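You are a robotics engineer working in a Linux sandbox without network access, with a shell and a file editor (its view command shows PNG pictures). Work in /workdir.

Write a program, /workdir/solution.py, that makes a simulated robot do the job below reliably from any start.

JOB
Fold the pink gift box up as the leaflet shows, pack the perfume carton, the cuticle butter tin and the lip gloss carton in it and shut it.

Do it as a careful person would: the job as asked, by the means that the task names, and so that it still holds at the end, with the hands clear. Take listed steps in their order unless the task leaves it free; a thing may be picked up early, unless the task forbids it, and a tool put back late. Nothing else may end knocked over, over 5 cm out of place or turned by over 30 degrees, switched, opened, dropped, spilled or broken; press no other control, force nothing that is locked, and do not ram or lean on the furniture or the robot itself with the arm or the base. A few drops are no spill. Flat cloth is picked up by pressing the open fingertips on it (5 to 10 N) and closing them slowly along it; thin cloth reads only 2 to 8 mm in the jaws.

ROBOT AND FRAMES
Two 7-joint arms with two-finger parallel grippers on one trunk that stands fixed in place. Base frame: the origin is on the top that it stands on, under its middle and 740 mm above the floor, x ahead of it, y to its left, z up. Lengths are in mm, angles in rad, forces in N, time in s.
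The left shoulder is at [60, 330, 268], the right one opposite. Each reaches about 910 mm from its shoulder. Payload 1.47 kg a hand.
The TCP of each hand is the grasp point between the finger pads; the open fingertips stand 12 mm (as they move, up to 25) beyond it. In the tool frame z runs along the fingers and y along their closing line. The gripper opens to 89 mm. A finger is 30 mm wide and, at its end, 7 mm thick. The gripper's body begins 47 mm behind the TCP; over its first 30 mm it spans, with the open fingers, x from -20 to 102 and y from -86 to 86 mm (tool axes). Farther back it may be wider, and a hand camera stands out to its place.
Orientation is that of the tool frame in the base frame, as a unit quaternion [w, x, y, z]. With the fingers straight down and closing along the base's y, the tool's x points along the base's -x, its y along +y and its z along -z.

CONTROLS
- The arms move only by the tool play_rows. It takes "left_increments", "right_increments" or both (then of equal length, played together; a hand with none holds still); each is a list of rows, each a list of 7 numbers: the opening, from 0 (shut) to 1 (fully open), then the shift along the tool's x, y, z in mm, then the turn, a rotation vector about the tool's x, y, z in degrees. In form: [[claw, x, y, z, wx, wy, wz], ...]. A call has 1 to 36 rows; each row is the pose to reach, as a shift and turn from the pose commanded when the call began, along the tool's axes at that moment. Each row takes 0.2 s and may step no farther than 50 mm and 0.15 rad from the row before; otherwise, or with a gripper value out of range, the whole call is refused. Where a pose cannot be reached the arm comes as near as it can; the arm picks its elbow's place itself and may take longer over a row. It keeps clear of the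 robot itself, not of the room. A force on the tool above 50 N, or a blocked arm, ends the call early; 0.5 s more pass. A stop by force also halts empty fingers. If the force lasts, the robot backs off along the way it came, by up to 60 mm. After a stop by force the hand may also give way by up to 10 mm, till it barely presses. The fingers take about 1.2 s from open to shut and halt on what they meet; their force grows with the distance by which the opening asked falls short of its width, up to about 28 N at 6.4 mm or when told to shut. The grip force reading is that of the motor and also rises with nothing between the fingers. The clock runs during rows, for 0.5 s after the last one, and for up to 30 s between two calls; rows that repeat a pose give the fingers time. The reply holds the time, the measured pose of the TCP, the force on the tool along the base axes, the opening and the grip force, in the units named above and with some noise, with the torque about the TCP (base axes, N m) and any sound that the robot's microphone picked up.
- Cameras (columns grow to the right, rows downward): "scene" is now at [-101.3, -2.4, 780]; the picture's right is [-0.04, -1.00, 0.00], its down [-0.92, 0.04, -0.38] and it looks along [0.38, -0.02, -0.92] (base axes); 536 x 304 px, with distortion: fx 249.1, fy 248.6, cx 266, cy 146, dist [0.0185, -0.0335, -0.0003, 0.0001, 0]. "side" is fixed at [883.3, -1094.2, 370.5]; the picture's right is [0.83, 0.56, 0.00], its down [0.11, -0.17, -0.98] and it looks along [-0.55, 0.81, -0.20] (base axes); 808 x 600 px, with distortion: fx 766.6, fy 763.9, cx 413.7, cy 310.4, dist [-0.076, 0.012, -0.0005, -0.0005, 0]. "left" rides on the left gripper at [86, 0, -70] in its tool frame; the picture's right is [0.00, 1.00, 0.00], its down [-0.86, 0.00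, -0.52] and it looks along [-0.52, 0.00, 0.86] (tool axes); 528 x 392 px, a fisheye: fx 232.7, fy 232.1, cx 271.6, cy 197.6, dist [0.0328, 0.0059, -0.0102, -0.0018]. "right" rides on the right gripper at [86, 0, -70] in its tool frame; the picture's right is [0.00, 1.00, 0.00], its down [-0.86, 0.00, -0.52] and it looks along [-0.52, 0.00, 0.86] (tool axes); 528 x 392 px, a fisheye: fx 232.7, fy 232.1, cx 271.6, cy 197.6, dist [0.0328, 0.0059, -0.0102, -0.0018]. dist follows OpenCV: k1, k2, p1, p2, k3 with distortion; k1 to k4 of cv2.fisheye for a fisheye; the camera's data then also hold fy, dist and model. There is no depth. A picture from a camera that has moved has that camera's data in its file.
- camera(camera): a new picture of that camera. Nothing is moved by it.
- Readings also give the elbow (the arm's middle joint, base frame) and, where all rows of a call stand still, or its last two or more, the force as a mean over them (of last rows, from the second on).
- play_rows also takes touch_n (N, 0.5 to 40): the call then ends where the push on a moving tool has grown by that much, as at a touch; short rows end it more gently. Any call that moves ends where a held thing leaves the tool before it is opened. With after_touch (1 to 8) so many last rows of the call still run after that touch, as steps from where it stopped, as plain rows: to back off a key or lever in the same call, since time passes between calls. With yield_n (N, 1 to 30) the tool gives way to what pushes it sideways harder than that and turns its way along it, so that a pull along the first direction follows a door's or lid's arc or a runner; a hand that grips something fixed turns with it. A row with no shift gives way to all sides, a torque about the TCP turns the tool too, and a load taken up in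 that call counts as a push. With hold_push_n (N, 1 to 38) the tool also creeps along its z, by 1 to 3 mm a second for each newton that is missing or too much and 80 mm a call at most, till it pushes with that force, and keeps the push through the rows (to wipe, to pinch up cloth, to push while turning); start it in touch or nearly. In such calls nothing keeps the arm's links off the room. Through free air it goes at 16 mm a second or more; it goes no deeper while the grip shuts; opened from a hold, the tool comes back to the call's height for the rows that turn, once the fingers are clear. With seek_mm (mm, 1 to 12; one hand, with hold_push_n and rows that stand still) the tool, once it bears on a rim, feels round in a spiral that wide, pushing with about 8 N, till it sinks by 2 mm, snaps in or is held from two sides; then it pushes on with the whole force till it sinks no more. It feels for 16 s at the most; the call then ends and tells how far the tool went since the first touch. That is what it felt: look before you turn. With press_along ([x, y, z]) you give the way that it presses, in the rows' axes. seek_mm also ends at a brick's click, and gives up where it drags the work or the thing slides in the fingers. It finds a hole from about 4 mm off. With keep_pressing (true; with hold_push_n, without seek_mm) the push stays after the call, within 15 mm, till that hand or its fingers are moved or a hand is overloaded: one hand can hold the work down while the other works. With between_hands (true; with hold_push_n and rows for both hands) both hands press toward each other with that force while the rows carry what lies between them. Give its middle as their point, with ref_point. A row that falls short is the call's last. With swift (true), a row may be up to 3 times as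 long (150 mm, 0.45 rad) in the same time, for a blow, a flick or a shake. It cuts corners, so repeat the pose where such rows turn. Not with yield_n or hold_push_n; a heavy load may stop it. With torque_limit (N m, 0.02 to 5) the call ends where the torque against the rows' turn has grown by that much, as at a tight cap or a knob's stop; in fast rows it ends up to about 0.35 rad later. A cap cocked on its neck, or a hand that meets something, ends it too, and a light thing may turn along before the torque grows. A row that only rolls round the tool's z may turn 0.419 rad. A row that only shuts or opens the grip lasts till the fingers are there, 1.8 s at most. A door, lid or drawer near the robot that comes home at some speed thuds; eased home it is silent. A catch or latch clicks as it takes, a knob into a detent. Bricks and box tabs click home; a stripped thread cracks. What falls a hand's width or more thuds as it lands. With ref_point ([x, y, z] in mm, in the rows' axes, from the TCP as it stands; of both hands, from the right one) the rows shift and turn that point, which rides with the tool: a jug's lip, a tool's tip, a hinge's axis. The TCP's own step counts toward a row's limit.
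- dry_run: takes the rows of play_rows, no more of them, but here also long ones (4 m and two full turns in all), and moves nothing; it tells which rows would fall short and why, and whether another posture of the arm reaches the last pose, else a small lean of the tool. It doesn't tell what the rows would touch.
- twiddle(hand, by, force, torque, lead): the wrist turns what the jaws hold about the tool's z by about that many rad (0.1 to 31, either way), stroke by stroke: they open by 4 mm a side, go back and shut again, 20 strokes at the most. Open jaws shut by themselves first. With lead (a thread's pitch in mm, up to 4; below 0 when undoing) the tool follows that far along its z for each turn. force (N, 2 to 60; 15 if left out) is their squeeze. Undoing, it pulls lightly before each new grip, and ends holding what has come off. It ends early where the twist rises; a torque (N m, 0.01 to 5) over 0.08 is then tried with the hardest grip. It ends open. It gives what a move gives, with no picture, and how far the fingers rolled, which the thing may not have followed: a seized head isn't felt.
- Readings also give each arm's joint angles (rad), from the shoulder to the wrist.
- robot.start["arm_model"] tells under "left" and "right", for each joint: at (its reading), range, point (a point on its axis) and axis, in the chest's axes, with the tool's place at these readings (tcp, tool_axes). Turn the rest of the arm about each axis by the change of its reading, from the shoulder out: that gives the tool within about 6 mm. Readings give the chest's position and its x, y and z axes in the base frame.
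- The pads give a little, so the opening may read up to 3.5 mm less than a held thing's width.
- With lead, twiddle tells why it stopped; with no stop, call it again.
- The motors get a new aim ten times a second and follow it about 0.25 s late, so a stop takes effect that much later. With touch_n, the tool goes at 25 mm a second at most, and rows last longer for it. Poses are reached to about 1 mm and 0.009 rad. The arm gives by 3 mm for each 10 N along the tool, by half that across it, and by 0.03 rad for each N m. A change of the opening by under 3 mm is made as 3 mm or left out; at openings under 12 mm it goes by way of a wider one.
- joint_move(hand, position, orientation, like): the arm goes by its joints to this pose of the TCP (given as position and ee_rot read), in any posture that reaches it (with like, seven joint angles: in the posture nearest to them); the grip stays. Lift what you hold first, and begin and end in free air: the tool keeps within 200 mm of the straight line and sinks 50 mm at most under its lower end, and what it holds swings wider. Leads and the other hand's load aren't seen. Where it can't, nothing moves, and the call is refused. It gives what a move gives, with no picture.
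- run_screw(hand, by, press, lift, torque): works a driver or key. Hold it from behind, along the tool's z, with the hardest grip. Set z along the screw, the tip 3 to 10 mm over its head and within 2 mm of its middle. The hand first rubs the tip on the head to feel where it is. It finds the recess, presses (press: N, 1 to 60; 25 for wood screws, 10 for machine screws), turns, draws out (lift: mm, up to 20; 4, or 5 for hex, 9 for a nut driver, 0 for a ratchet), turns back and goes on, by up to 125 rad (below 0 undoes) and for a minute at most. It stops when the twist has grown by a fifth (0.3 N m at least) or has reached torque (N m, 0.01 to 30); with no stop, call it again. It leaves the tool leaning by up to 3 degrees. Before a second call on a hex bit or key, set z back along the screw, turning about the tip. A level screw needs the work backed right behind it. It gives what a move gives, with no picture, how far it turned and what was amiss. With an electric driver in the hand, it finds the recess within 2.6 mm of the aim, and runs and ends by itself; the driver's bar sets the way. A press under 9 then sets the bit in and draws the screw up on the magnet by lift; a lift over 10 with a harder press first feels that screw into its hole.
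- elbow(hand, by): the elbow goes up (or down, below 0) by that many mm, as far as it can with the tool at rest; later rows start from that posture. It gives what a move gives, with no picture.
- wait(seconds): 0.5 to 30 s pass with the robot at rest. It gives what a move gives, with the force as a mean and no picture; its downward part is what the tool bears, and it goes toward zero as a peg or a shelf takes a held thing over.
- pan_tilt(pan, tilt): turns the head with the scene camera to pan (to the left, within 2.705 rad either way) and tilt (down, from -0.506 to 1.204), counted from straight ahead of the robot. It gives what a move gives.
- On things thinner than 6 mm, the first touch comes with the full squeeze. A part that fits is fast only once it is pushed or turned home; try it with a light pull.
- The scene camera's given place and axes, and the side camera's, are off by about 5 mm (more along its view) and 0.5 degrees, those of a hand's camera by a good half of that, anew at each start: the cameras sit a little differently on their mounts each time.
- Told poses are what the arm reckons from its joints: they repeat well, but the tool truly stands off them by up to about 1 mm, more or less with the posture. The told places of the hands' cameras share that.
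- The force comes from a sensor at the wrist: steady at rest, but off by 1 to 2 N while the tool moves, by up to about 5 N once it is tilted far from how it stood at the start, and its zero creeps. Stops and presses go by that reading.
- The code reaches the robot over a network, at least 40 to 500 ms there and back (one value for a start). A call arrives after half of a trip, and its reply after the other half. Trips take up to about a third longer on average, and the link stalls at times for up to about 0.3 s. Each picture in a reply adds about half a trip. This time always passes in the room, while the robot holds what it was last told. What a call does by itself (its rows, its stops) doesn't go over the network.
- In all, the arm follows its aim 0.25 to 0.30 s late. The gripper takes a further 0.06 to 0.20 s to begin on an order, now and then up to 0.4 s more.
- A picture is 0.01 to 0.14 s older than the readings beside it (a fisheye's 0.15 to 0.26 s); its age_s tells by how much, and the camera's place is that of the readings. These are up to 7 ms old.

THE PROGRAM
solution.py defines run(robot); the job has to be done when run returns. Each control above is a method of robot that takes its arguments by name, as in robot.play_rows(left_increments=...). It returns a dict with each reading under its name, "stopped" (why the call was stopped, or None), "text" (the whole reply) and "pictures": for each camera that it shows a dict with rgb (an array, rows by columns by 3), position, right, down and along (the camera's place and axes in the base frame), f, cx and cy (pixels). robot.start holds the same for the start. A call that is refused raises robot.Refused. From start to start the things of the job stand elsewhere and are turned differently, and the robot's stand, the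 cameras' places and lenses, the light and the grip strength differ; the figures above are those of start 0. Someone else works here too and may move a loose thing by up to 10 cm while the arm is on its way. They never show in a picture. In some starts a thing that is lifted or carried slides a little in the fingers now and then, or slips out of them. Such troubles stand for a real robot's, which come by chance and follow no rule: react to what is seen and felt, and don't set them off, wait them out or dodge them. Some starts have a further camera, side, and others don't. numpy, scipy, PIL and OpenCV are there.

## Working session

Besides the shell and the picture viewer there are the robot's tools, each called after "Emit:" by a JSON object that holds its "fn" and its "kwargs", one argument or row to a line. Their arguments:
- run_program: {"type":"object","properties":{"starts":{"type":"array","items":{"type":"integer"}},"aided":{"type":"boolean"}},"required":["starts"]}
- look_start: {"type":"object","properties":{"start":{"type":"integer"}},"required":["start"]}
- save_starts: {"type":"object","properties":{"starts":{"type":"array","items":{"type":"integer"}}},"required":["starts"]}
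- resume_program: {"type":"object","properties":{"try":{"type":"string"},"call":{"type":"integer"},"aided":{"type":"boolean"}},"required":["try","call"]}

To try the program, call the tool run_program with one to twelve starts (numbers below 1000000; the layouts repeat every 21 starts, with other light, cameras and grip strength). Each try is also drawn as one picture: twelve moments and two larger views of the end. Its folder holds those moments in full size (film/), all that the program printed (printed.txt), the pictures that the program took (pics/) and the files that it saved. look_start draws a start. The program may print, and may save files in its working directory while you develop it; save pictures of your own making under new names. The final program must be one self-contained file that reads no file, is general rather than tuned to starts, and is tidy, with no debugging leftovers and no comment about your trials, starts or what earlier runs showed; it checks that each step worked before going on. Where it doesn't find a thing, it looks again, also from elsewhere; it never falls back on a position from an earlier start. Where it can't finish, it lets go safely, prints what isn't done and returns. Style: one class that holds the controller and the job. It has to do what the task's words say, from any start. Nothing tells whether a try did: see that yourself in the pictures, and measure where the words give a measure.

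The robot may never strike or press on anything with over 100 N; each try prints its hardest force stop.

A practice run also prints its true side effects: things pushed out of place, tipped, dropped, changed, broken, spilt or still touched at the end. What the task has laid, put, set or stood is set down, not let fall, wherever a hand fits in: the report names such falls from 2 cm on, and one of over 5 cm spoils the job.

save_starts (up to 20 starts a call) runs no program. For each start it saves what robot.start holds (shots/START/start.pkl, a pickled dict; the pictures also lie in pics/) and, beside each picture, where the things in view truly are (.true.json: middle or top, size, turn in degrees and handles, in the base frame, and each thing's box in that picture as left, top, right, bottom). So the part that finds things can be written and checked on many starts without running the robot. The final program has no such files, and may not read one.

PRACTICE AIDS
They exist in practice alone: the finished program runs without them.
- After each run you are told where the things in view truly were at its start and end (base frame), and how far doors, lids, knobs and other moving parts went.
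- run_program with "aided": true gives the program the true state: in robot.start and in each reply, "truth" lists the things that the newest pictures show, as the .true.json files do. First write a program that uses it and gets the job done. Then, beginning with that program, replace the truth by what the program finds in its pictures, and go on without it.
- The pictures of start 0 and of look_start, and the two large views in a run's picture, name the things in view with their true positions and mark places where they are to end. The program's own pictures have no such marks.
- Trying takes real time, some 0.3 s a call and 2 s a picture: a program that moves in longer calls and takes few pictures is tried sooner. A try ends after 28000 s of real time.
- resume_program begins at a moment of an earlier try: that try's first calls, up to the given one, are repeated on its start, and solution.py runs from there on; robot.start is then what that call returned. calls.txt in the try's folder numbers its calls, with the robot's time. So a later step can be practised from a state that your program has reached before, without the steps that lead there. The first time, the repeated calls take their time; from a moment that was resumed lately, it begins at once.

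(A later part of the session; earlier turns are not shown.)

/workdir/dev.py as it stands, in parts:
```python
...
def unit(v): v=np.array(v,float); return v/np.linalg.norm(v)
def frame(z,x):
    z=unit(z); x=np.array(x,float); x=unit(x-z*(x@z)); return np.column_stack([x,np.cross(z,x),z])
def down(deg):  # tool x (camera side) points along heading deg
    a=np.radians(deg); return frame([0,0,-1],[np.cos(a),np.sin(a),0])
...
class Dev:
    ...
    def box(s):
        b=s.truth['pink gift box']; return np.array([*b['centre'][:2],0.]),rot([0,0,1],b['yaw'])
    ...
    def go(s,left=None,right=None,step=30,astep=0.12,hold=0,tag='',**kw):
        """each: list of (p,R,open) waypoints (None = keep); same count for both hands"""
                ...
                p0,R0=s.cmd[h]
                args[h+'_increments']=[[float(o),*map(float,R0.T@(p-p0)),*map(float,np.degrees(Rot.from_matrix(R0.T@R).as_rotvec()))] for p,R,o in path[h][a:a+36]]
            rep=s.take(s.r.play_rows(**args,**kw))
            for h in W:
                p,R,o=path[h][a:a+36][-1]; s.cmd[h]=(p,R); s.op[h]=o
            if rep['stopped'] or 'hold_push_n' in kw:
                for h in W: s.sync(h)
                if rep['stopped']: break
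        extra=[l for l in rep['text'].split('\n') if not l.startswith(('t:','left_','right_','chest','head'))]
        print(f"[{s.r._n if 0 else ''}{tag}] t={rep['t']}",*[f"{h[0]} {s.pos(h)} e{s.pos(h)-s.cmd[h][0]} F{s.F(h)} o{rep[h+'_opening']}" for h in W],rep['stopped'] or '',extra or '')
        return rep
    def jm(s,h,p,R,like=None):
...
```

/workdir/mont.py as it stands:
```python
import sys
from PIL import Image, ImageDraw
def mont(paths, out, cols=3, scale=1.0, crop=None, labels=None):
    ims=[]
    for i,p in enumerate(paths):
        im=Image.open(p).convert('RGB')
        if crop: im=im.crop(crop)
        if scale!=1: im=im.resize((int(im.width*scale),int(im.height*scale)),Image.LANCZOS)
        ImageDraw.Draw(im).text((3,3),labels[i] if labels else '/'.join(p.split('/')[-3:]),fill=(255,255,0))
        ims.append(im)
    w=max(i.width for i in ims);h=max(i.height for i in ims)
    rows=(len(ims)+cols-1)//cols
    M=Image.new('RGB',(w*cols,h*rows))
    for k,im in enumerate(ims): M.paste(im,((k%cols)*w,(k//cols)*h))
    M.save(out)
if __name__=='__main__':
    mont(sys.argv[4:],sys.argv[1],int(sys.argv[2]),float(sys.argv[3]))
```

Emit:
{"fn": "run_program", "kwargs": {
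  "starts": [0],
  "aided": true
}}

```text
start 0: the program ran to its end; ended at 30 s after 20 calls; force stops 0; side effects: none; picture: runs/003_start0/film.png
truly, at the start (base frame, mm): pink gift box middle [195.0, -210.0, 2.0], turned 90.0 degrees; perfume carton middle [242.0, 240.0, 13.0], turned -6.0 degrees; pink gift box inside top [191.0, -210.0, 3.0], turned 90.0 degrees; cuticle butter tin middle [234.0, 160.0, 13.0], turned -6.0 degrees; lip gloss carton middle [249.0, 309.0, 13.0], turned -6.0 degrees; pink gift box right front ear middle [279.0, -96.0, 2.0], turned to -0.0 degrees (shut 90.0, open 0.0); pink gift box front wall middle [281.0, -210.0, 2.0], turned to 0.0 degrees (shut 90.0, open 0.0); pink gift box right outer wall middle [195.0, -85.0, 2.0], turned to -0.0 degrees (shut 90.0, open 0.0); present tray middle [241.0, 230.0, 5.0], turned -6.0 degrees; pink gift box right wall top middle [194.0, -51.0, 2.0], turned to 0.0 degrees (shut 90.0, open 0.0); pink gift box right inner wall middle [194.0, -16.0, 2.0], turned to 0.0 degrees (shut 90.0, open 0.0); pink gift box left front ear middle [280.0, -324.0, 2.0], turned to -0.0 degrees (shut 90.0, open 0.0); pink gift box right back ear middle [111.0, -97.0, 2.0], turned to 0.0 degrees (shut 90.0, open 0.0); pink gift box back wall middle [110.0, -211.0, 2.0], turned to -0.0 degrees (shut 90.0, open 0.0); pink gift box left outer wall middle [196.0, -335.0, 2.0], turned to -0.0 degrees (shut 90.0, open 0.0); pink gift box left wall top middle [197.0, -370.0, 2.0], turned to 0.0 degrees (shut 90.0, open 0.0)
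truly, at the end (base frame, mm): pink gift box middle [229.0, -120.0, 2.0], turned 96.0 degrees; perfume carton middle [242.0, 240.0, 13.0], turned -6.0 degrees; pink gift box inside top [225.0, -120.0, 3.0], turned 96.0 degrees; cuticle butter tin middle [234.0, 161.0, 13.0], turned -6.0 degrees; lip gloss carton middle [249.0, 310.0, 13.0], turned -6.0 degrees; pink gift box right wall top middle [212.0, 39.0, 2.0], turned to -0.2 degrees (shut 90.0, open 0.0); pink gift box right outer wall middle [216.0, 4.0, 2.0], turned to -0.0 degrees (shut 90.0, open 0.0); pink gift box right inner wall middle [208.0, 73.0, 2.0], turned to 0.6 degrees (shut 90.0, open 0.0); pink gift box right front ear middle [300.0, 2.0, 2.0], turned to 0.1 degrees (shut 90.0, open 0.0); pink gift box right back ear middle [133.0, -16.0, 2.0], turned to 0.1 degrees (shut 90.0, open 0.0); pink gift box front wall middle [313.0, -111.0, 2.0], turned to 0.1 degrees (shut 90.0, open 0.0); present tray middle [241.0, 230.0, 5.0], turned -6.0 degrees; pink gift box back wall middle [143.0, -129.0, 2.0], turned to -0.0 degrees (shut 90.0, open 0.0); pink gift box right lid wing middle [49.0, -33.0, 2.0], turned to 0.1 degrees (shut 90.0, open 0.0); pink gift box lid middle [60.0, -138.0, 2.0], turned to 0.0 degrees (shut 90.0, open 0.0); pink gift box left front ear middle [324.0, -224.0, 2.0], turned to 0.0 degrees (shut 90.0, open 0.0)
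truly, parts that move: pink gift box right front ear turns from 90 (shut) to 0 (open) degrees: -0 at the start, -0 to 0.1 on the way, 0.1 at the end; pink gift box front wall turns from 90 (shut) to 0 (open) degrees: 0 at the start, 0 to 0.1 on the way, 0.1 at the end; pink gift box right outer wall turns from 90 (shut) to 0 (open) degrees: -0 at the start, -0 to -0 on the way, -0 at the end; pink gift box right wall top turns from 90 (shut) to 0 (open) degrees: 0 at the start, -0.2 to 0.3 on the way, -0.2 at the end; pink gift box right inner wall turns from 90 (shut) to 0 (open) degrees: 0 at the start, 0 to 0.7 on the way, 0.6 at the end; pink gift box left front ear turns from 90 (shut) to 0 (open) degrees: -0 at the start, -0 to -0 on the way, 0 at the end; pink gift box right back ear turns from 90 (shut) to 0 (open) degrees: 0 at the start, 0 to 0.1 on the way, 0.1 at the end; pink gift box back wall turns from 90 (shut) to 0 (open) degrees: -0 at the start, -0 to -0 on the way, -0 at the end
0. 0.] F[-0.4 -0.3  0.7] o0.0 stopped in row 9 (left hand): the force on the tool changed by as much as was asked; the commanded pose now lies on the row's line, as far along as the tool got ["left joints allow a turn about the tool's z of: [0.873, -6.283]", "stopped in row 9 (left hand): the force on the tool changed by as much as was asked; the commanded pose now lies on the row's line, as far along as the tool got"]
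t: 11.1
left_position: [214.9, -160.0, 27.5]
left_ee_rot: [0.002, 0.499, 0.867, 0.001]
left_wrist_force: [-0.4, -0.3, 0.7]
left_moment: [0.08, -0.05, 0.0]
left_opening: 0.0
left_gripper_force: 22.3
left_joint angles: [0.946, 0.48, 0.325, 2.063, -0.257, 0.635, -2.738]
left_elbow: [151.2, 174.9, 505.0]
right_position: [400.0, -399.6, 300.4]
right_ee_rot: [0.001, 0.0, 1.0, 0.001]
right_wrist_force: [0.4, 0.1, -0.3]
right_moment: [0.0, 0.06, 0.0]
right_opening: 0.0
right_gripper_force: 23.3
right_joint angles: [0.67, -0.613, -0.67, 2.25, -0.37, 1.405, -2.985]
right_elbow: [-26.0, -439.0, 530.9]
left joints allow a turn about the tool's z of: [0.873, -6.283]
chest position: [-0.1, 0.1, 268.1]
chest axes: [[1.0, 0.0, 0.0], [0.0, 1.0, 0.0], [0.0, 0.0, 1.0]]
head pan, tilt: [-0.042, 1.18]
stopped in row 9 (left hand): the force on the tool changed by as much as was asked; the commanded pose now lies on the row's line, as far along as the tool got
[] t=12.9 l [ 214.9 -160.3   27.4] e[ 0.  -0.3  1.9] F[-0.4  1.3  4.2] o0.0  ["left joints allow a turn about the tool's z of: [0.873, -6.283]"]
  box [196.0, -211.0, 2.0] 90.0 0 {}
[] t=16.9 l [ 225.1 -111.1   27.6] e[ 0.2 -1.1  2.1] F[-0.7 -1.9  5.5] o0.0  ["left joints allow a turn about the tool's z of: [0.873, -6.283]"]
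  box [202.0, -192.0, 2.0] 92.0 0 {}
[] t=19.7 l [235.2 -60.7  27.3] e[ 0.3 -0.7  1.8] F[-0.3 -2.8  5.7] o0.0  ["left joints allow a turn about the tool's z of: [0.698, -6.283]"]
  box [213.0, -165.0, 2.0] 94.0 0 {}
[] t=22.4 l [245.5 -10.6  27.2] e[ 0.6 -0.6  1.7] F[-0.7 -2.5  6. ] o0.0  ["left joints allow a turn about the tool's z of: [0.0, -6.283]"]
  box [222.0, -137.0, 2.0] 95.0 0 {}
[] t=25.2 l [256.3  37.4  27.3] e[ 1.4 -2.6  1.8] F[-1.7 -4.1  8.3] o0.0  ["left joints allow a turn about the tool's z of: [0.698, -6.109]"]
  box [229.0, -120.0, 2.0] 96.0 0 {'right inner wall': 0.6}
[] t=27.8 l [256.6  40.5 125.2] e[ 1.7  0.5 -0.3] F[-0.1 -0.1  0. ] o0.0  ["left joints allow a turn about the tool's z of: [0.698, -6.109]"]
  box [229.0, -120.0, 2.0] 96.0 0 {'right inner wall': 0.6}
```

```bash
cd /workdir; head -c 1500 runs/003_start0/printed.txt; ls runs/003_start0/pics; cat runs/003_start0/calls.txt | cut -c1-200 | head -8
```

```text
/workdir/runs/003_start0
[] t=3.0 r [ 399.9 -400.   300.3] e[-0.1  0.   0.3] F[ 0.1 -0.3 -0.2] o0.0  ["right joints allow a turn about the tool's z of: [6.283, -1.047]"]
[] t=7.1 l [ 215.4 -160.9  100.1] e[ 0.4 -0.9  0.1] F[ 0.  -0.6  0.2] o0.0  ["left joints allow a turn about the tool's z of: [0.698, -6.283]"]
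t: 7.1
left_position: [215.4, -160.9, 100.1]
left_ee_rot: [0.002, 0.499, 0.866, 0.001]
left_wrist_force: [0.0, -0.6, 0.2]
left_moment: [0.08, 0.0, 0.0]
left_opening: 0.0
left_gripper_force: 22.5
left_joint angles: [0.927, 0.33, 0.358, 2.032, -0.164, 0.805, -2.805]
left_elbow: [130.1, 206.0, 528.9]
right_position: [400.0, -399.6, 300.4]
right_ee_rot: [0.001, 0.0, 1.0, 0.001]
right_wrist_force: [0.5, 0.0, -0.2]
right_moment: [0.0, 0.08, 0.0]
right_opening: 0.0
right_gripper_force: 22.4
right_joint angles: [0.67, -0.613, -0.67, 2.25, -0.37, 1.405, -2.985]
right_elbow: [-26.0, -439.0, 530.9]
left joints allow a turn about the tool's z of: [0.698, -6.283]
chest position: [-0.1, 0.1, 268.1]
chest axes: [[1.0, 0.0, 0.0], [0.0, 1.0, 0.0], [0.0, 0.0, 1.0]]
head pan, tilt: [-0.042, 1.18] dict_keys(['stopped', 'text', 't', 'left_position', 'left_ee_rot', 'left_wrist_force', 'left_moment', 'left_opening', 'left_gripper_force', 'left_joint angles', 'left_elbow', 'right_position', 'right_ee_rot', 'right_wrist_force', 'right_moment', 'right_opening', 'right_gripper_force', 'right_joint angles', 'right_elbow', "left joints allow a turn about the tool's z of", 'chest position', 'chest000_left.json
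000_left.png
000_right.json
000_right.png
000_scene.json
000_scene.png
000_side.json
000_side.png
008_scene.json
008_scene.png
009_side.json
009_side.png
010_left.json
010_left.png
012_side.json
012_side.png
015_side.json
015_side.png
017_side.json
017_side.png
020_side.json
020_side.png
022_scene.json
022_scene.png
023_side.json
023_side.png
024_left.json
024_left.png
1 3.0 s play_rows
2 7.1 s play_rows
3 8.4 s play_rows
4 11.1 s play_rows
5 12.9 s play_rows
6 13.3 s camera
7 13.9 s camera
8 14.5 s camera
```

View /workdir/runs/003_start0/film.png

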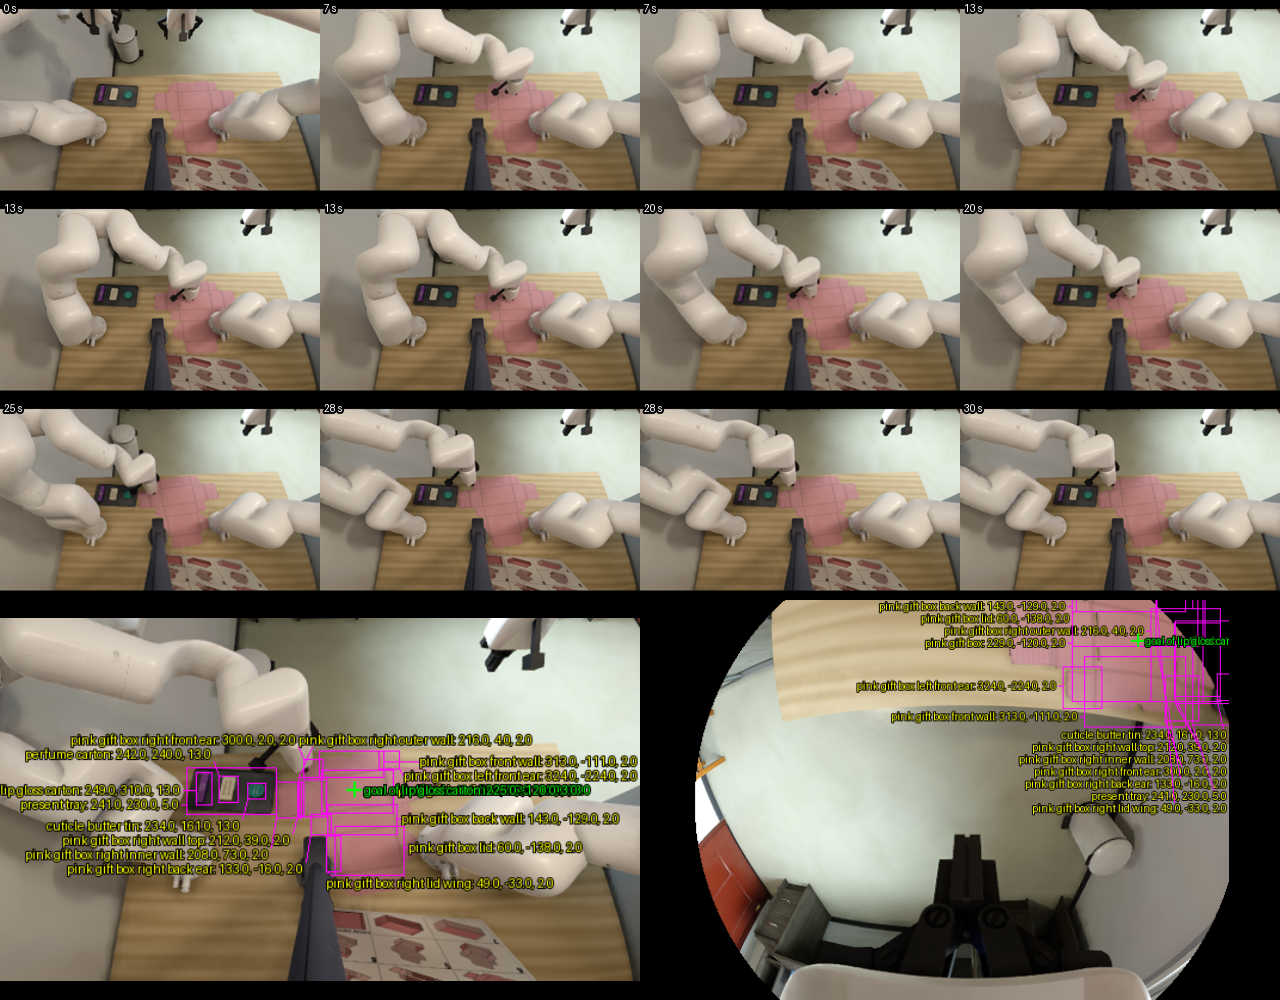

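```bash
cd /workdir
python3 - <<'E'
s=open('dev.py').read()
s=s.replace("""        extra=[l for l in rep['text'].split('\\n') if not l.startswith(('t:','left_','right_','chest','head'))]
        print(f"[{s.r._n if 0 else ''}{tag}]""","""        extra=[l[:150] for l in rep['text'].split('\\n') if not l.startswith(('t:','left_','right_','chest','head','left joints allow','right joints allow','stopped'))]
        if tag!='-': print(f"[{tag}]""").replace("rep['stopped'] or '',extra","(rep['stopped'] or '')[:90],extra")
open('dev.py','w').write(s)
E
cat > solution.py <<'E'
import sys,os; sys.path.insert(0,'/workdir')
from dev import *
def run(robot):
    d=Dev(robot); c,B=d.box()
    # left camera looks along -y at the right hand
    cam=np.array([86,0,-70.]); al=np.array([-.52,0,.86])
    RL=frame([0,-np.sin(np.radians(59)),-np.cos(np.radians(59))],[0,0,-1])
    RL=frame([0,-np.cos(np.radians(31)),-np.sin(np.radians(31))],[0,0,-1])
    print(RL@al)
    d.go(left=([380,130,200],RL,1),right=([380,-80,170],down(180),1))
    robot.camera(camera='left');robot.camera(camera='side')
    d.go(right=(None,down(270),1)); robot.camera(camera='left');robot.camera(camera='side')
    d.go(right=(None,down(270),0),hold=3); robot.camera(camera='left');robot.camera(camera='side')
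    d.go(right=(None,down(180),0),hold=3); robot.camera(camera='left');robot.camera(camera='side')
    r=robot.dry_run(right_increments=[[0,0,k*20,0,0,0,0] for k in range(1,12)]); print(r)
E
```

```text
(no output)
```

Emit:
{"fn": "run_program", "kwargs": {
  "starts": [0],
  "aided": true
}}

```text
start 0: the program ran to its end; ended at 20 s after 13 calls; force stops 0; side effects: none; picture: runs/004_start0/film.png
truly, at the start (base frame, mm): pink gift box middle [195.0, -210.0, 2.0], turned 90.0 degrees; perfume carton middle [242.0, 240.0, 13.0], turned -6.0 degrees; pink gift box inside top [191.0, -210.0, 3.0], turned 90.0 degrees; cuticle butter tin middle [234.0, 160.0, 13.0], turned -6.0 degrees; lip gloss carton middle [249.0, 309.0, 13.0], turned -6.0 degrees; pink gift box right front ear middle [279.0, -96.0, 2.0], turned to -0.0 degrees (shut 90.0, open 0.0); pink gift box front wall middle [281.0, -210.0, 2.0], turned to 0.0 degrees (shut 90.0, open 0.0); pink gift box right outer wall middle [195.0, -85.0, 2.0], turned to -0.0 degrees (shut 90.0, open 0.0); present tray middle [241.0, 230.0, 5.0], turned -6.0 degrees; pink gift box right wall top middle [194.0, -51.0, 2.0], turned to 0.0 degrees (shut 90.0, open 0.0); pink gift box right inner wall middle [194.0, -16.0, 2.0], turned to 0.0 degrees (shut 90.0, open 0.0); pink gift box left front ear middle [280.0, -324.0, 2.0], turned to -0.0 degrees (shut 90.0, open 0.0); pink gift box right back ear middle [111.0, -97.0, 2.0], turned to 0.0 degrees (shut 90.0, open 0.0); pink gift box back wall middle [110.0, -211.0, 2.0], turned to -0.0 degrees (shut 90.0, open 0.0); pink gift box left outer wall middle [196.0, -335.0, 2.0], turned to -0.0 degrees (shut 90.0, open 0.0); pink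 gift box left wall top middle [197.0, -370.0, 2.0], turned to 0.0 degrees (shut 90.0, open 0.0)
truly, at the end (base frame, mm): pink gift box middle [195.0, -210.0, 2.0], turned 90.0 degrees; perfume carton middle [242.0, 240.0, 13.0], turned -6.0 degrees; pink gift box inside top [191.0, -210.0, 3.0], turned 90.0 degrees; cuticle butter tin middle [234.0, 160.0, 13.0], turned -6.0 degrees; lip gloss carton middle [249.0, 309.0, 13.0], turned -6.0 degrees; pink gift box right front ear middle [279.0, -96.0, 2.0], turned to -0.0 degrees (shut 90.0, open 0.0); pink gift box front wall middle [281.0, -210.0, 2.0], turned to 0.0 degrees (shut 90.0, open 0.0); pink gift box right outer wall middle [195.0, -85.0, 2.0], turned to -0.0 degrees (shut 90.0, open 0.0); present tray middle [241.0, 230.0, 5.0], turned -6.0 degrees; pink gift box right wall top middle [194.0, -51.0, 2.0], turned to 0.0 degrees (shut 90.0, open 0.0); pink gift box right inner wall middle [194.0, -16.0, 2.0], turned to 0.0 degrees (shut 90.0, open 0.0); pink gift box left front ear middle [280.0, -324.0, 2.0], turned to -0.0 degrees (shut 90.0, open 0.0); pink gift box right back ear middle [111.0, -97.0, 2.0], turned to 0.0 degrees (shut 90.0, open 0.0); pink gift box back wall middle [110.0, -211.0, 2.0], turned to -0.0 degrees (shut 90.0, open 0.0); pink gift box left outer wall middle [196.0, -335.0, 2.0], turned to -0.0 degrees (shut 90.0, open 0.0); pink gift box left wall top middle [197.0, -370.0, 2.0], turned to 0.0 degrees (shut 90.0, open 0.0)
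truly, parts that move: pink gift box right front ear turns from 90 (shut) to 0 (open) degrees: -0 at the start, -0 to -0 on the way, -0 at the end; pink gift box front wall turns from 90 (shut) to 0 (open) degrees: 0 at the start, 0 to 0 on the way, 0 at the end; pink gift box right outer wall turns from 90 (shut) to 0 (open) degrees: -0 at the start, -0 to -0 on the way, -0 at the end; pink gift box right wall top turns from 90 (shut) to 0 (open) degrees: 0 at the start, 0 to 0 on the way, 0 at the end; pink gift box right inner wall turns from 90 (shut) to 0 (open) degrees: 0 at the start, 0 to 0 on the way, 0 at the end; pink gift box left front ear turns from 90 (shut) to 0 (open) degrees: -0 at the start, -0 to -0 on the way, -0 at the end; pink gift box right back ear turns from 90 (shut) to 0 (open) degrees: 0 at the start, 0 to 0 on the way, 0 at the end; pink gift box back wall turns from 90 (shut) to 0 (open) degrees: -0 at the start, -0 to -0 on the way, -0 at the end
0, -210.0, 3.0], 'size': [142.0, 81.0], 'yaw': 90.0}, {'name': 'cuticle butter tin', 'centre': [234.0, 160.0, 13.0], 'size': [47.0, 47.0, 17.0], 'yaw': -6.0, 'tilt': 0, 'foot_top_z': [4.0, 21.0]}, {'name': 'lip gloss carton', 'centre': [249.0, 309.0, 13.0], 'size': [95.0, 20.0, 17.0], 'yaw': -6.0, 'tilt': 0, 'foot_top_z': [4.0, 21.0]}, {'name': 'pink gift box right front ear', 'centre': [279.0, -96.0, 2.0], 'handles': [[275.0, -78.0, 2.0]], 'moves': 'turns', 'axis': [1.0, 0.01, 0.0], 'pivot': [281.0, -120.0, 2.0], 'now': -0.0, 'shut_open': [90.0, 0.0]}, {'name': 'pink gift box front wall', 'centre': [281.0, -210.0, 2.0], 'moves': 'turns', 'axis': [0.01, -1.0, 0.0], 'pivot': [249.0, -210.0, 2.0], 'now': 0.0, 'shut_open': [90.0, 0.0]}, {'name': 'pink gift box right outer wall', 'centre': [195.0, -85.0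, 2.0], 'moves': 'turns', 'axis': [1.0, 0.01, 0.0], 'pivot': [195.0, -117.0, 2.0], 'now': -0.0, 'shut_open': [90.0, 0.0]}, {'name': 'present tray', 'centre': [241.0, 230.0, 5.0], 'size': [130.0, 240.0, 10.0], 'yaw': -6.0, 'tilt': 0, 'foot_top_z': [0.0, 10.0]}, {'name': 'pink gift box right wall top', 'centre': [194.0, -51.0, 2.0], 'moves': 'turns', 'axis': [1.0, 0.01, 0.0], 'pivot': [194.0, -54.0, 2.0], 'now': 0.0, 'shut_open': [90.0, 0.0]}, {'name': 'pink gift box right inner wall', 'centre': [194.0, -16.0, 2.0], 'handles': [[194.0, 7.0, 2.0]], 'moves': 'turns', 'axis': [1.0, 0.01, 0.0], 'pivot': [194.0, -47.0, 2.0], 'now': 0.0, 'shut_open': [90.0, 0.0]}, {'name': 'pink gift box left front ear', 'centre': [280.0, -324.0, 2.0], 'handles': [[277.0, -342.0, 2.0]], 'moves': 'turns', 'axis': [-1.0, -0.01, 0.0], 'pivot': [282.0, -300.0, 2.0], 'now': -0.0, 'shut_open': [90.0, 0.0]}, {'name': 'pink gift box right back ear', 'centre': [111.0, -97.0, 2.0], 'handles': [[114.0, -79.0, 2.0]], 'moves': 'turns', 'axis': [1.0, 0.01, 0.0], 'pivot': [109.0, -121.0, 2.0], 'now': 0.0, 'shut_open': [90.0, 0.0]}, {'name': 'pink gift box back wall', 'centre': [110.0, -211.0, 2.0], 'moves': 'turns', 'axis': [-0.01, 1.0, 0.0], 'pivot': [141.0, -211.0, 2.0], 'now': -0.0, 'shut_open': [90.0, 0.0]}, {'name': 'pink gift box left outer wall', 'centre': [196.0, -335.0, 2.0], 'moves': 'turns', 'axis': [-1.0, -0.01, 0.0], 'pivot': [196.0, -304.0, 2.0], 'now': -0.0, 'shut_open': [90.0, 0.0]}, {'name': 'pink gift box left wall top', 'centre': [197.0, -370.0, 2.0], 'moves': 'turns', 'axis': [-1.0, -0.01, 0.0], 'pivot': [197.0, -367.0, 2.0], 'now': 0.0, 'shut_open': [90.0, 0.0]}], 'pictures': {}}
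```

```bash
cd /workdir; cut -c1-600 runs/004_start0/printed.txt | head -12; R=runs/004_start0/pics; ls $R | grep png | tr '\n' ' '; python3 - <<'E'
from mont import mont
import glob
L=sorted(glob.glob('runs/004_start0/pics/0*_left.png'))[1:]
S=sorted(glob.glob('runs/004_start0/pics/0*_side.png'))[1:]
mont(L,'v/a.png',4,1.6,(150,0,400,290))
mont(S,'v/b.png',4,1.4,(380,80,670,370))
from PIL import Image
a=Image.open('v/a.png');b=Image.open('v/b.png');M=Image.new('RGB',(1630,a.height+b.height));M.paste(a,(0,0));M.paste(b,(0,a.height));M.save('v/a.png')
E
```

```text
[ 0. -1.  0.]
[] t=2.3 l [409.8 195.8 292.7] e[0. 0. 0.] F[ 0.4 -0.2 -0.2] o88.7 r [379.8 -95.7 282.9] e[0. 0. 0.] F[ 0.2  0.1 -0.6] o88.7 stopped in row 4 (left hand): the arm was blocked (forearm on something outside); the comm ['the left forearm leant on something, up to 108 N', 'hardest press of base, trunk or arm so far: 93 N', 'stops so far: 1']
[] t=8.1 r [379.6 -95.6 283.5] e[-0.2  0.1  0.6] F[0.6 0.  0.3] o88.7  ['hardest press of base, trunk or arm so far: 93 N', 'stops so far: 1']
[] t=13.0 r [379.8 -95.2 282.4] e[ 0.   0.5 -0.5] F[0.2 0.2 0. ] o0.0  ['hardest press of base, trunk or arm so far: 93 N', 'stops so far: 1']
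[] t=18.7 r [380.1 -94.9 282.6] e[ 0.3  0.8 -0.3] F[ 0.7  0.3 -0.5] o0.0  ['hardest press of base, trunk or arm so far: 93 N', 'stops so far: 1']
{'stopped': None, 'text': 'every row is in reach', 'every row is in reach': '', 'truth': [{'name': 'pink gift box', 'centre': [195.0, -210.0, 2.0], 'size': [186.0, 108.0, 3.0], 'yaw': 90.0, 'tilt': 0, 'foot_top_z': [0.0, 3.0]}, {'name': 'perfume carton', 'centre': [242.0, 240.0, 13.0], 'size': [70.0, 36.0, 18.0], 'yaw': -6.0, 'tilt': 0, 'foot_top_z': [4.0, 22.0]}, {'name': 'pink gift box inside', 'top': [191.0, -210.0, 3.0], 'size': [142.0, 81.0], 'yaw': 90.0}, {'name': 'cuticle butter tin', 'centre': [234.0, 160.0, 13.0], 'size': [47.0, 47.0, 17.0], 'yaw': -6.0, 'tilt': 0, 'foot_top_z': [4.0,
000_left.png 000_right.png 000_scene.png 000_side.png 002_left.png 003_side.png 006_left.png 007_side.png 009_left.png 011_side.png 014_left.png 015_side.png 
```

View /workdir/v/a.png

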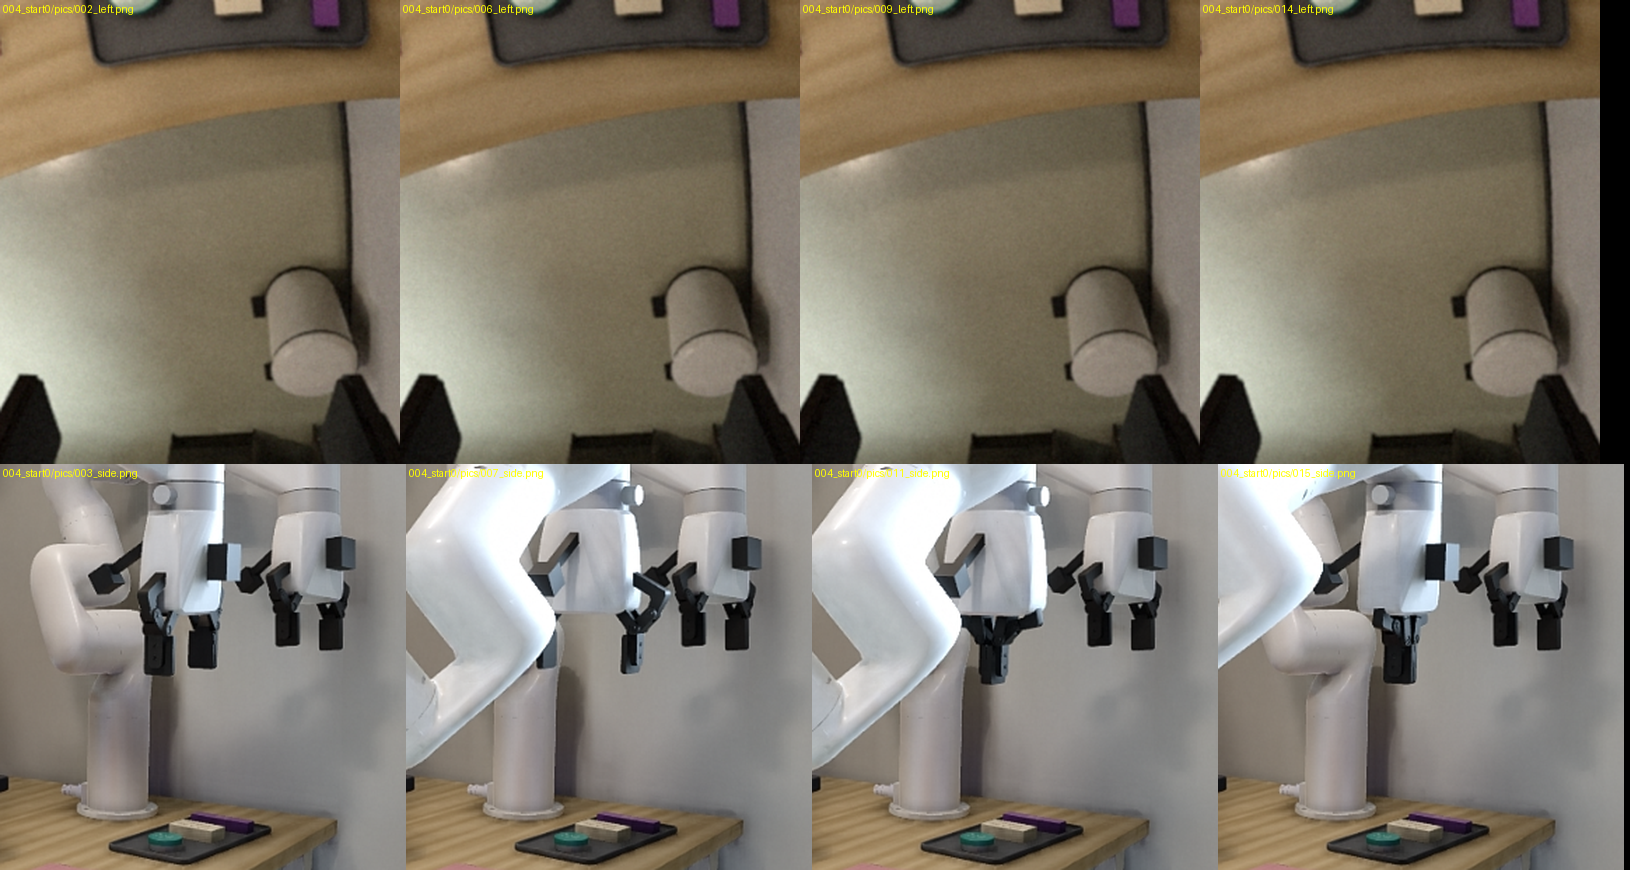

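```bash
cd /workdir
cat > kin.py <<'E'
import numpy as np, pickle
from scipy.spatial.transform import Rotation as Rot
def rod(a,t):
    K=np.array([[0,-a[2],a[1]],[a[2],0,-a[0]],[-a[1],a[0],0]]); return np.eye(3)+np.sin(t)*K+(1-np.cos(t))*K@K
class Arm:
    def __init__(s,start,h):
        m=start['arm_model'][h]; C=np.array(start['chest axes']).T; c=np.array(start['chest position'])
        s.at=np.array(m['at']); s.rng=np.array(m['range']); s.pt=np.array(m['point'])@C.T+c; s.ax=np.array(m['axis'])@C.T
        s.ax/=np.linalg.norm(s.ax,axis=1)[:,None]
        s.tcp=C@m['tcp']+c; s.R0=C@np.array(m['tool_axes']).T
    def fk(s,q):
        R=np.eye(3); t=np.zeros(3); P=[];A=[]
        for i in range(7):
            P.append(R@s.pt[i]+t); A.append(R@s.ax[i])
            Ri=rod(s.ax[i],q[i]-s.at[i]); t=R@(s.pt[i]-Ri@s.pt[i])+t; R=R@Ri
        return R@s.tcp+t,R@s.R0,np.array(P),np.array(A)
    def ik(s,p,R,q,rest=None,it=60):
        q=np.array(q,float)
        for k in range(it):
            pc,Rc,P,A=s.fk(q)
            e=np.r_[(p-pc)/300,Rot.from_matrix(R@Rc.T).as_rotvec()]
            J=np.vstack([np.cross(A,pc-P).T/300,A.T]); Ji=J.T@np.linalg.inv(J@J.T+1e-4*np.eye(6))
            dq=Ji@e
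            if rest is not None and k<it-8: dq+=(np.eye(7)-Ji@J)@rest(q)*0.4
            m=np.abs(dq).max()
            q=np.clip(q+dq*min(1,0.3/max(m,1e-9)),s.rng[:,0],s.rng[:,1])
            if m<1e-4: break
        return q,np.linalg.norm(e[:3])*300+np.linalg.norm(e[3:])*100
if __name__=='__main__':
    np.set_printoptions(precision=2,suppress=True)
    st=pickle.load(open('shots/0/start.pkl','rb'))
    for h in ('left','right'):
        a=Arm(st,h); p,R,P,A=a.fk(np.zeros(7)); print(p,R,P,A,sep='\n')
    for k in range(20):
        st=pickle.load(open(f'shots/{k}/start.pkl','rb')); print(k,st['left_position'],st['left_joint angles'],st['right_position'],st['right_joint angles'],st['head pan, tilt'])
E
python3 kin.py
cat > solution.py <<'E'
import sys,os; sys.path.insert(0,'/workdir')
from dev import *
def run(robot):
    d=Dev(robot)
    S=robot.start['pictures']['side']; al=S['along']; hd=np.degrees(np.arctan2(al[1],al[0]))
    p=np.array([S['position'][0],S['position'][1],0])+unit([al[0],al[1],0])*450+[0,0,235]
    d.go(right=[([450,-200,300],down(120),1),([500,-450,300],down(30),1),(p,down(hd-90),1)])
    for dh in (-90,-180):
        for o in ((1,0.5,0) if dh==-180 else (0,)):
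            r=d.go(right=(p,down(hd+dh),o),hold=3); robot.camera(camera='side'); print(r['right_joint angles'],r['right_ee_rot'])
E
```

```text
[ -40.87  330.28 1150.35]
[[-1. -0. -0.]
 [ 0. -1.  0.]
 [-0.  0.  1.]]
[[  59.97  330.09  268.1 ]
 [  59.97  330.09  268.1 ]
 [  60.02  330.09  561.14]
 [ 112.5   330.1   561.14]
 [  35.04  330.11  903.64]
 [  35.04  330.11  903.64]
 [ -40.91  330.18 1000.55]]
[[ 0.  0. -1.]
 [ 0.  1.  0.]
 [-0. -0. -1.]
 [ 0.  1. -0.]
 [ 0. -0. -1.]
 [ 0.  1. -0.]
 [ 0. -0. -1.]]
[ -41.   -329.74 1150.44]
[[-1. -0.  0.]
 [ 0. -1.  0.]
 [ 0.  0.  1.]]
[[  59.83 -329.91  268.1 ]
 [  59.83 -329.91  268.1 ]
 [  59.91 -329.93  561.13]
 [ 112.36 -329.97  561.1 ]
 [  34.85 -329.89  903.61]
 [  34.85 -329.89  903.61]
 [ -41.11 -329.81 1000.64]]
[[ 0.  0.  1.]
 [ 0.  1.  0.]
 [ 0.  0.  1.]
 [ 0.  1. -0.]
 [ 0.  0.  1.]
 [ 0.  1. -0.]
 [ 0.  0.  1.]]
0 [413.6, 207.6, 310.2] [0.442, -0.358, -0.091, 2.161, -0.033, 1.337, -2.777] [379.2, -98.4, 302.1] [0.857, -0.293, -0.199, 2.122, -0.059, 1.307, -2.459] [-0.042, 1.18]
1 [381.1, 262.6, 327.8] [0.264, -0.513, -0.044, 2.234, -0.021, 1.421, -2.913] [388.2, -52.3, 328.4] [0.621, -0.168, 0.073, 1.932, 0.012, 1.377, -2.45] [0.157, 1.196]
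2 [462.4, -16.5, 280.3] [0.531, 0.185, 0.199, 1.667, -0.037, 1.293, -2.403] [65.9, -623.8, 288.6] [-1.51, -0.642, -0.031, 2.431, -0.019, 1.353, 1.611] [-0.716, 1.134]
3 [457.5, -70.9, 245.1] [0.599, 0.318, 0.227, 1.593, -0.075, 1.237, -2.302] [67.0, -623.3, 253.4] [-1.496, -0.639, -0.042, 2.529, -0.026, 1.25, 1.618] [-1.206, 1.1]
4 [385.8, -67.5, 335.1] [0.785, 0.124, 0.108, 1.587, -0.014, 1.433, -2.246] [66.7, -623.8, 245.0] [-1.499, -0.634, -0.042, 2.55, -0.028, 1.222, 1.616] [-1.061, 1.063]
5 [360.2, 154.3, 333.0] [0.463, -0.445, 0.052, 2.168, 0.023, 1.419, -2.634] [407.1, -219.1, 308.3] [1.367, -0.625, -0.799, 2.171, -0.436, 1.449, -2.416] [0.208, 1.204]
6 [454.8, 86.0, 245.9] [0.417, -0.028, 0.134, 2.019, 0.005, 1.152, -2.592] [411.5, -211.1, 297.1] [1.136, -0.483, -0.66, 2.194, -0.297, 1.351, -2.539] [-0.398, 1.196]
7 [388.1, -51.2, 336.6] [0.792, 0.084, 0.072, 1.63, -0.007, 1.426, -2.278] [68.4, -730.5, 342.7] [-1.501, -0.264, -0.042, 1.986, -0.01, 1.419, 1.602] [-1.374, 1.161]
8 [65.9, 623.6, 342.6] [-1.442, -0.63, -0.075, 2.267, -0.044, 1.503, 1.642] [389.8, 37.0, 295.2] [0.754, 0.049, 0.087, 1.791, -0.003, 1.302, -2.299] [0.794, 1.161]
9 [506.6, 222.6, 325.8] [0.033, -0.07, 0.195, 1.838, 0.014, 1.372, -2.916] [442.9, -135.5, 279.2] [1.136, -0.202, -0.614, 2.068, -0.122, 1.241, -2.569] [0.105, 1.108]
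10 [434.6, 159.9, 239.0] [0.817, -0.215, -0.365, 2.22, -0.084, 1.122, -2.644] [510.8, -298.4, 240.1] [1.82, -0.981, -1.272, 2.002, -0.92, 1.56, -2.374] [-0.421, 1.21]
11 [456.6, -75.5, 273.4] [0.672, 0.316, 0.152, 1.511, -0.047, 1.319, -2.314] [66.6, -623.3, 288.9] [-1.435, -0.642, -0.086, 2.428, -0.054, 1.358, 1.646] [-0.86, 1.141]
12 [458.4, -63.9, 258.3] [0.702, 0.291, 0.093, 1.585, -0.028, 1.267, -2.344] [66.5, -623.8, 266.5] [-1.541, -0.639, -0.005, 2.492, -0.003, 1.288, 1.593] [-0.803, 1.147]
13 [346.6, 406.2, 339.0] [-0.93, -0.714, 0.449, 2.26, 0.288, 1.545, 2.553] [462.2, 3.7, 311.8] [0.529, 0.154, 0.18, 1.616, -0.028, 1.377, -2.428] [-0.03, 1.115]
14 [387.8, -56.0, 279.5] [0.784, 0.096, 0.087, 1.778, -0.009, 1.267, -2.267] [65.5, -623.8, 235.7] [-1.477, -0.628, -0.065, 2.573, -0.042, 1.196, 1.63] [-0.461, 1.159]
15 [407.4, 220.0, 274.3] [0.403, -0.384, -0.084, 2.285, -0.033, 1.239, -2.803] [377.9, -103.0, 318.4] [0.862, -0.307, -0.206, 2.087, -0.063, 1.356, -2.463] [-0.22, 1.251]
16 [461.9, -29.0, 236.0] [0.644, 0.227, 0.094, 1.737, -0.023, 1.18, -2.396] [66.0, -623.6, 290.9] [-1.44, -0.644, -0.082, 2.424, -0.052, 1.361, 1.646] [-0.796, 1.201]
17 [66.2, 623.7, 248.0] [-1.515, -0.634, -0.03, 2.543, -0.019, 1.232, 1.609] [385.4, 70.2, 306.4] [0.82, 0.127, 0.073, 1.663, -0.009, 1.353, -2.246] [0.733, 1.194]
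18 [501.7, -50.3, 256.6] [0.581, 0.379, 0.162, 1.47, -0.063, 1.297, -2.391] [68.3, -730.2, 322.1] [-1.499, -0.267, -0.044, 2.047, -0.012, 1.361, 1.602] [-1.333, 1.131]
19 [388.6, -49.6, 292.9] [0.766, 0.079, 0.096, 1.761, -0.009, 1.302, -2.278] [66.4, -623.7, 335.0] [-1.421, -0.635, -0.091, 2.292, -0.052, 1.482, 1.653] [-1.204, 1.197]
```

Emit:
{"fn": "run_program", "kwargs": {
  "starts": [0]
}}

```text
start 0: the program ran to its end; ended at 21 s after 9 calls; force stops 0; side effects: none; picture: runs/005_start0/film.png
truly, at the start (base frame, mm): pink gift box middle [195.0, -210.0, 2.0], turned 90.0 degrees; perfume carton middle [242.0, 240.0, 13.0], turned -6.0 degrees; pink gift box inside top [191.0, -210.0, 3.0], turned 90.0 degrees; cuticle butter tin middle [234.0, 160.0, 13.0], turned -6.0 degrees; lip gloss carton middle [249.0, 309.0, 13.0], turned -6.0 degrees; pink gift box right front ear middle [279.0, -96.0, 2.0], turned to -0.0 degrees (shut 90.0, open 0.0); pink gift box front wall middle [281.0, -210.0, 2.0], turned to 0.0 degrees (shut 90.0, open 0.0); pink gift box right outer wall middle [195.0, -85.0, 2.0], turned to -0.0 degrees (shut 90.0, open 0.0); present tray middle [241.0, 230.0, 5.0], turned -6.0 degrees; pink gift box right wall top middle [194.0, -51.0, 2.0], turned to 0.0 degrees (shut 90.0, open 0.0); pink gift box right inner wall middle [194.0, -16.0, 2.0], turned to 0.0 degrees (shut 90.0, open 0.0); pink gift box left front ear middle [280.0, -324.0, 2.0], turned to -0.0 degrees (shut 90.0, open 0.0); pink gift box right back ear middle [111.0, -97.0, 2.0], turned to 0.0 degrees (shut 90.0, open 0.0); pink gift box back wall middle [110.0, -211.0, 2.0], turned to -0.0 degrees (shut 90.0, open 0.0); pink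 gift box left outer wall middle [196.0, -335.0, 2.0], turned to -0.0 degrees (shut 90.0, open 0.0); pink gift box left wall top middle [197.0, -370.0, 2.0], turned to 0.0 degrees (shut 90.0, open 0.0)
truly, at the end (base frame, mm): pink gift box middle [195.0, -210.0, 2.0], turned 90.0 degrees; perfume carton middle [242.0, 240.0, 13.0], turned -6.0 degrees; pink gift box inside top [191.0, -210.0, 3.0], turned 90.0 degrees; cuticle butter tin middle [234.0, 160.0, 13.0], turned -6.0 degrees; lip gloss carton middle [249.0, 309.0, 13.0], turned -6.0 degrees; present tray middle [241.0, 230.0, 5.0], turned -6.0 degrees; pink gift box right inner wall middle [194.0, -16.0, 2.0], turned to 0.0 degrees (shut 90.0, open 0.0)
truly, parts that move: pink gift box right front ear turns from 90 (shut) to 0 (open) degrees: -0 at the start, -0 to -0 on the way, -0 at the end; pink gift box front wall turns from 90 (shut) to 0 (open) degrees: 0 at the start, 0 to 0 on the way, 0 at the end; pink gift box right outer wall turns from 90 (shut) to 0 (open) degrees: -0 at the start, -0 to -0 on the way, -0 at the end; pink gift box right wall top turns from 90 (shut) to 0 (open) degrees: 0 at the start, 0 to 0 on the way, 0 at the end; pink gift box right inner wall turns from 90 (shut) to 0 (open) degrees: 0 at the start, 0 to 0 on the way, 0 at the end; pink gift box left front ear turns from 90 (shut) to 0 (open) degrees: -0 at the start, -0 to -0 on the way, -0 at the end; pink gift box right back ear turns from 90 (shut) to 0 (open) degrees: 0 at the start, 0 to 0 on the way, 0 at the end; pink gift box back wall turns from 90 (shut) to 0 (open) degrees: -0 at the start, -0 to -0 on the way, -0 at the end
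[] t=8.5 r [ 629.7 -719.2  233.8] e[-2.3  1.7 -1.2] F[ 0.1  0.2 -0.4] o88.7  
[] t=11.6 r [ 629.8 -719.2  233.9] e[-2.2  1.7 -1.1] F[0.  0.1 0.1] o0.0  
[-0.586, 1.016, -0.049, 0.482, 0.042, 1.639, -1.203] [0.002, 0.956, 0.292, 0.002]
[] t=13.9 r [ 629.8 -719.2  233.8] e[-2.2  1.7 -1.2] F[-0.1  0.5  0.2] o83.2  ['right hand out of reach, approached as far as the arm can: row 1 (row 1: the arm is stretched; short by 2.0 mm and 0.105 rad)']
[-0.586, 1.016, -0.049, 0.482, 0.042, 1.639, -1.203] [0.002, 0.956, 0.292, 0.002]
[] t=17.1 r [ 629.8 -719.2  233.8] e[-2.2  1.7 -1.2] F[-0.1  0.3  0.2] o44.8  
[-0.586, 1.016, -0.049, 0.482, 0.042, 1.639, -1.203] [0.002, 0.956, 0.292, 0.002]
[] t=20.0 r [ 629.8 -719.2  233.8] e[-2.2  1.7 -1.2] F[-0.2  0.2  0.2] o0.0  
[-0.586, 1.016, -0.049, 0.482, 0.042, 1.639, -1.203] [0.002, 0.956, 0.292, 0.002]
```

```bash
cd /workdir
cat > solution.py <<'E'
import sys,os; sys.path.insert(0,'/workdir')
from dev import *
def run(robot):
    d=Dev(robot)
    S=robot.start['pictures']['side']; al=S['along']; hd=np.degrees(np.arctan2(al[1],al[0]))
    p=np.array([S['position'][0],S['position'][1],0])+unit([al[0],al[1],0])*520+[0,0,280]
    d.go(right=[([450,-200,300],down(120),1),([500,-450,300],down(30),1),(p,down(hd-90),1)])
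    for dh in (-90,-180):
        for o in ((1,0.5,0) if dh==-180 else (0,)):
            r=d.go(right=(p,down(hd+dh),o),hold=3); robot.camera(camera='side'); print(r['right_position'],r['right_ee_rot'])
E
```

```text
(no output)
```

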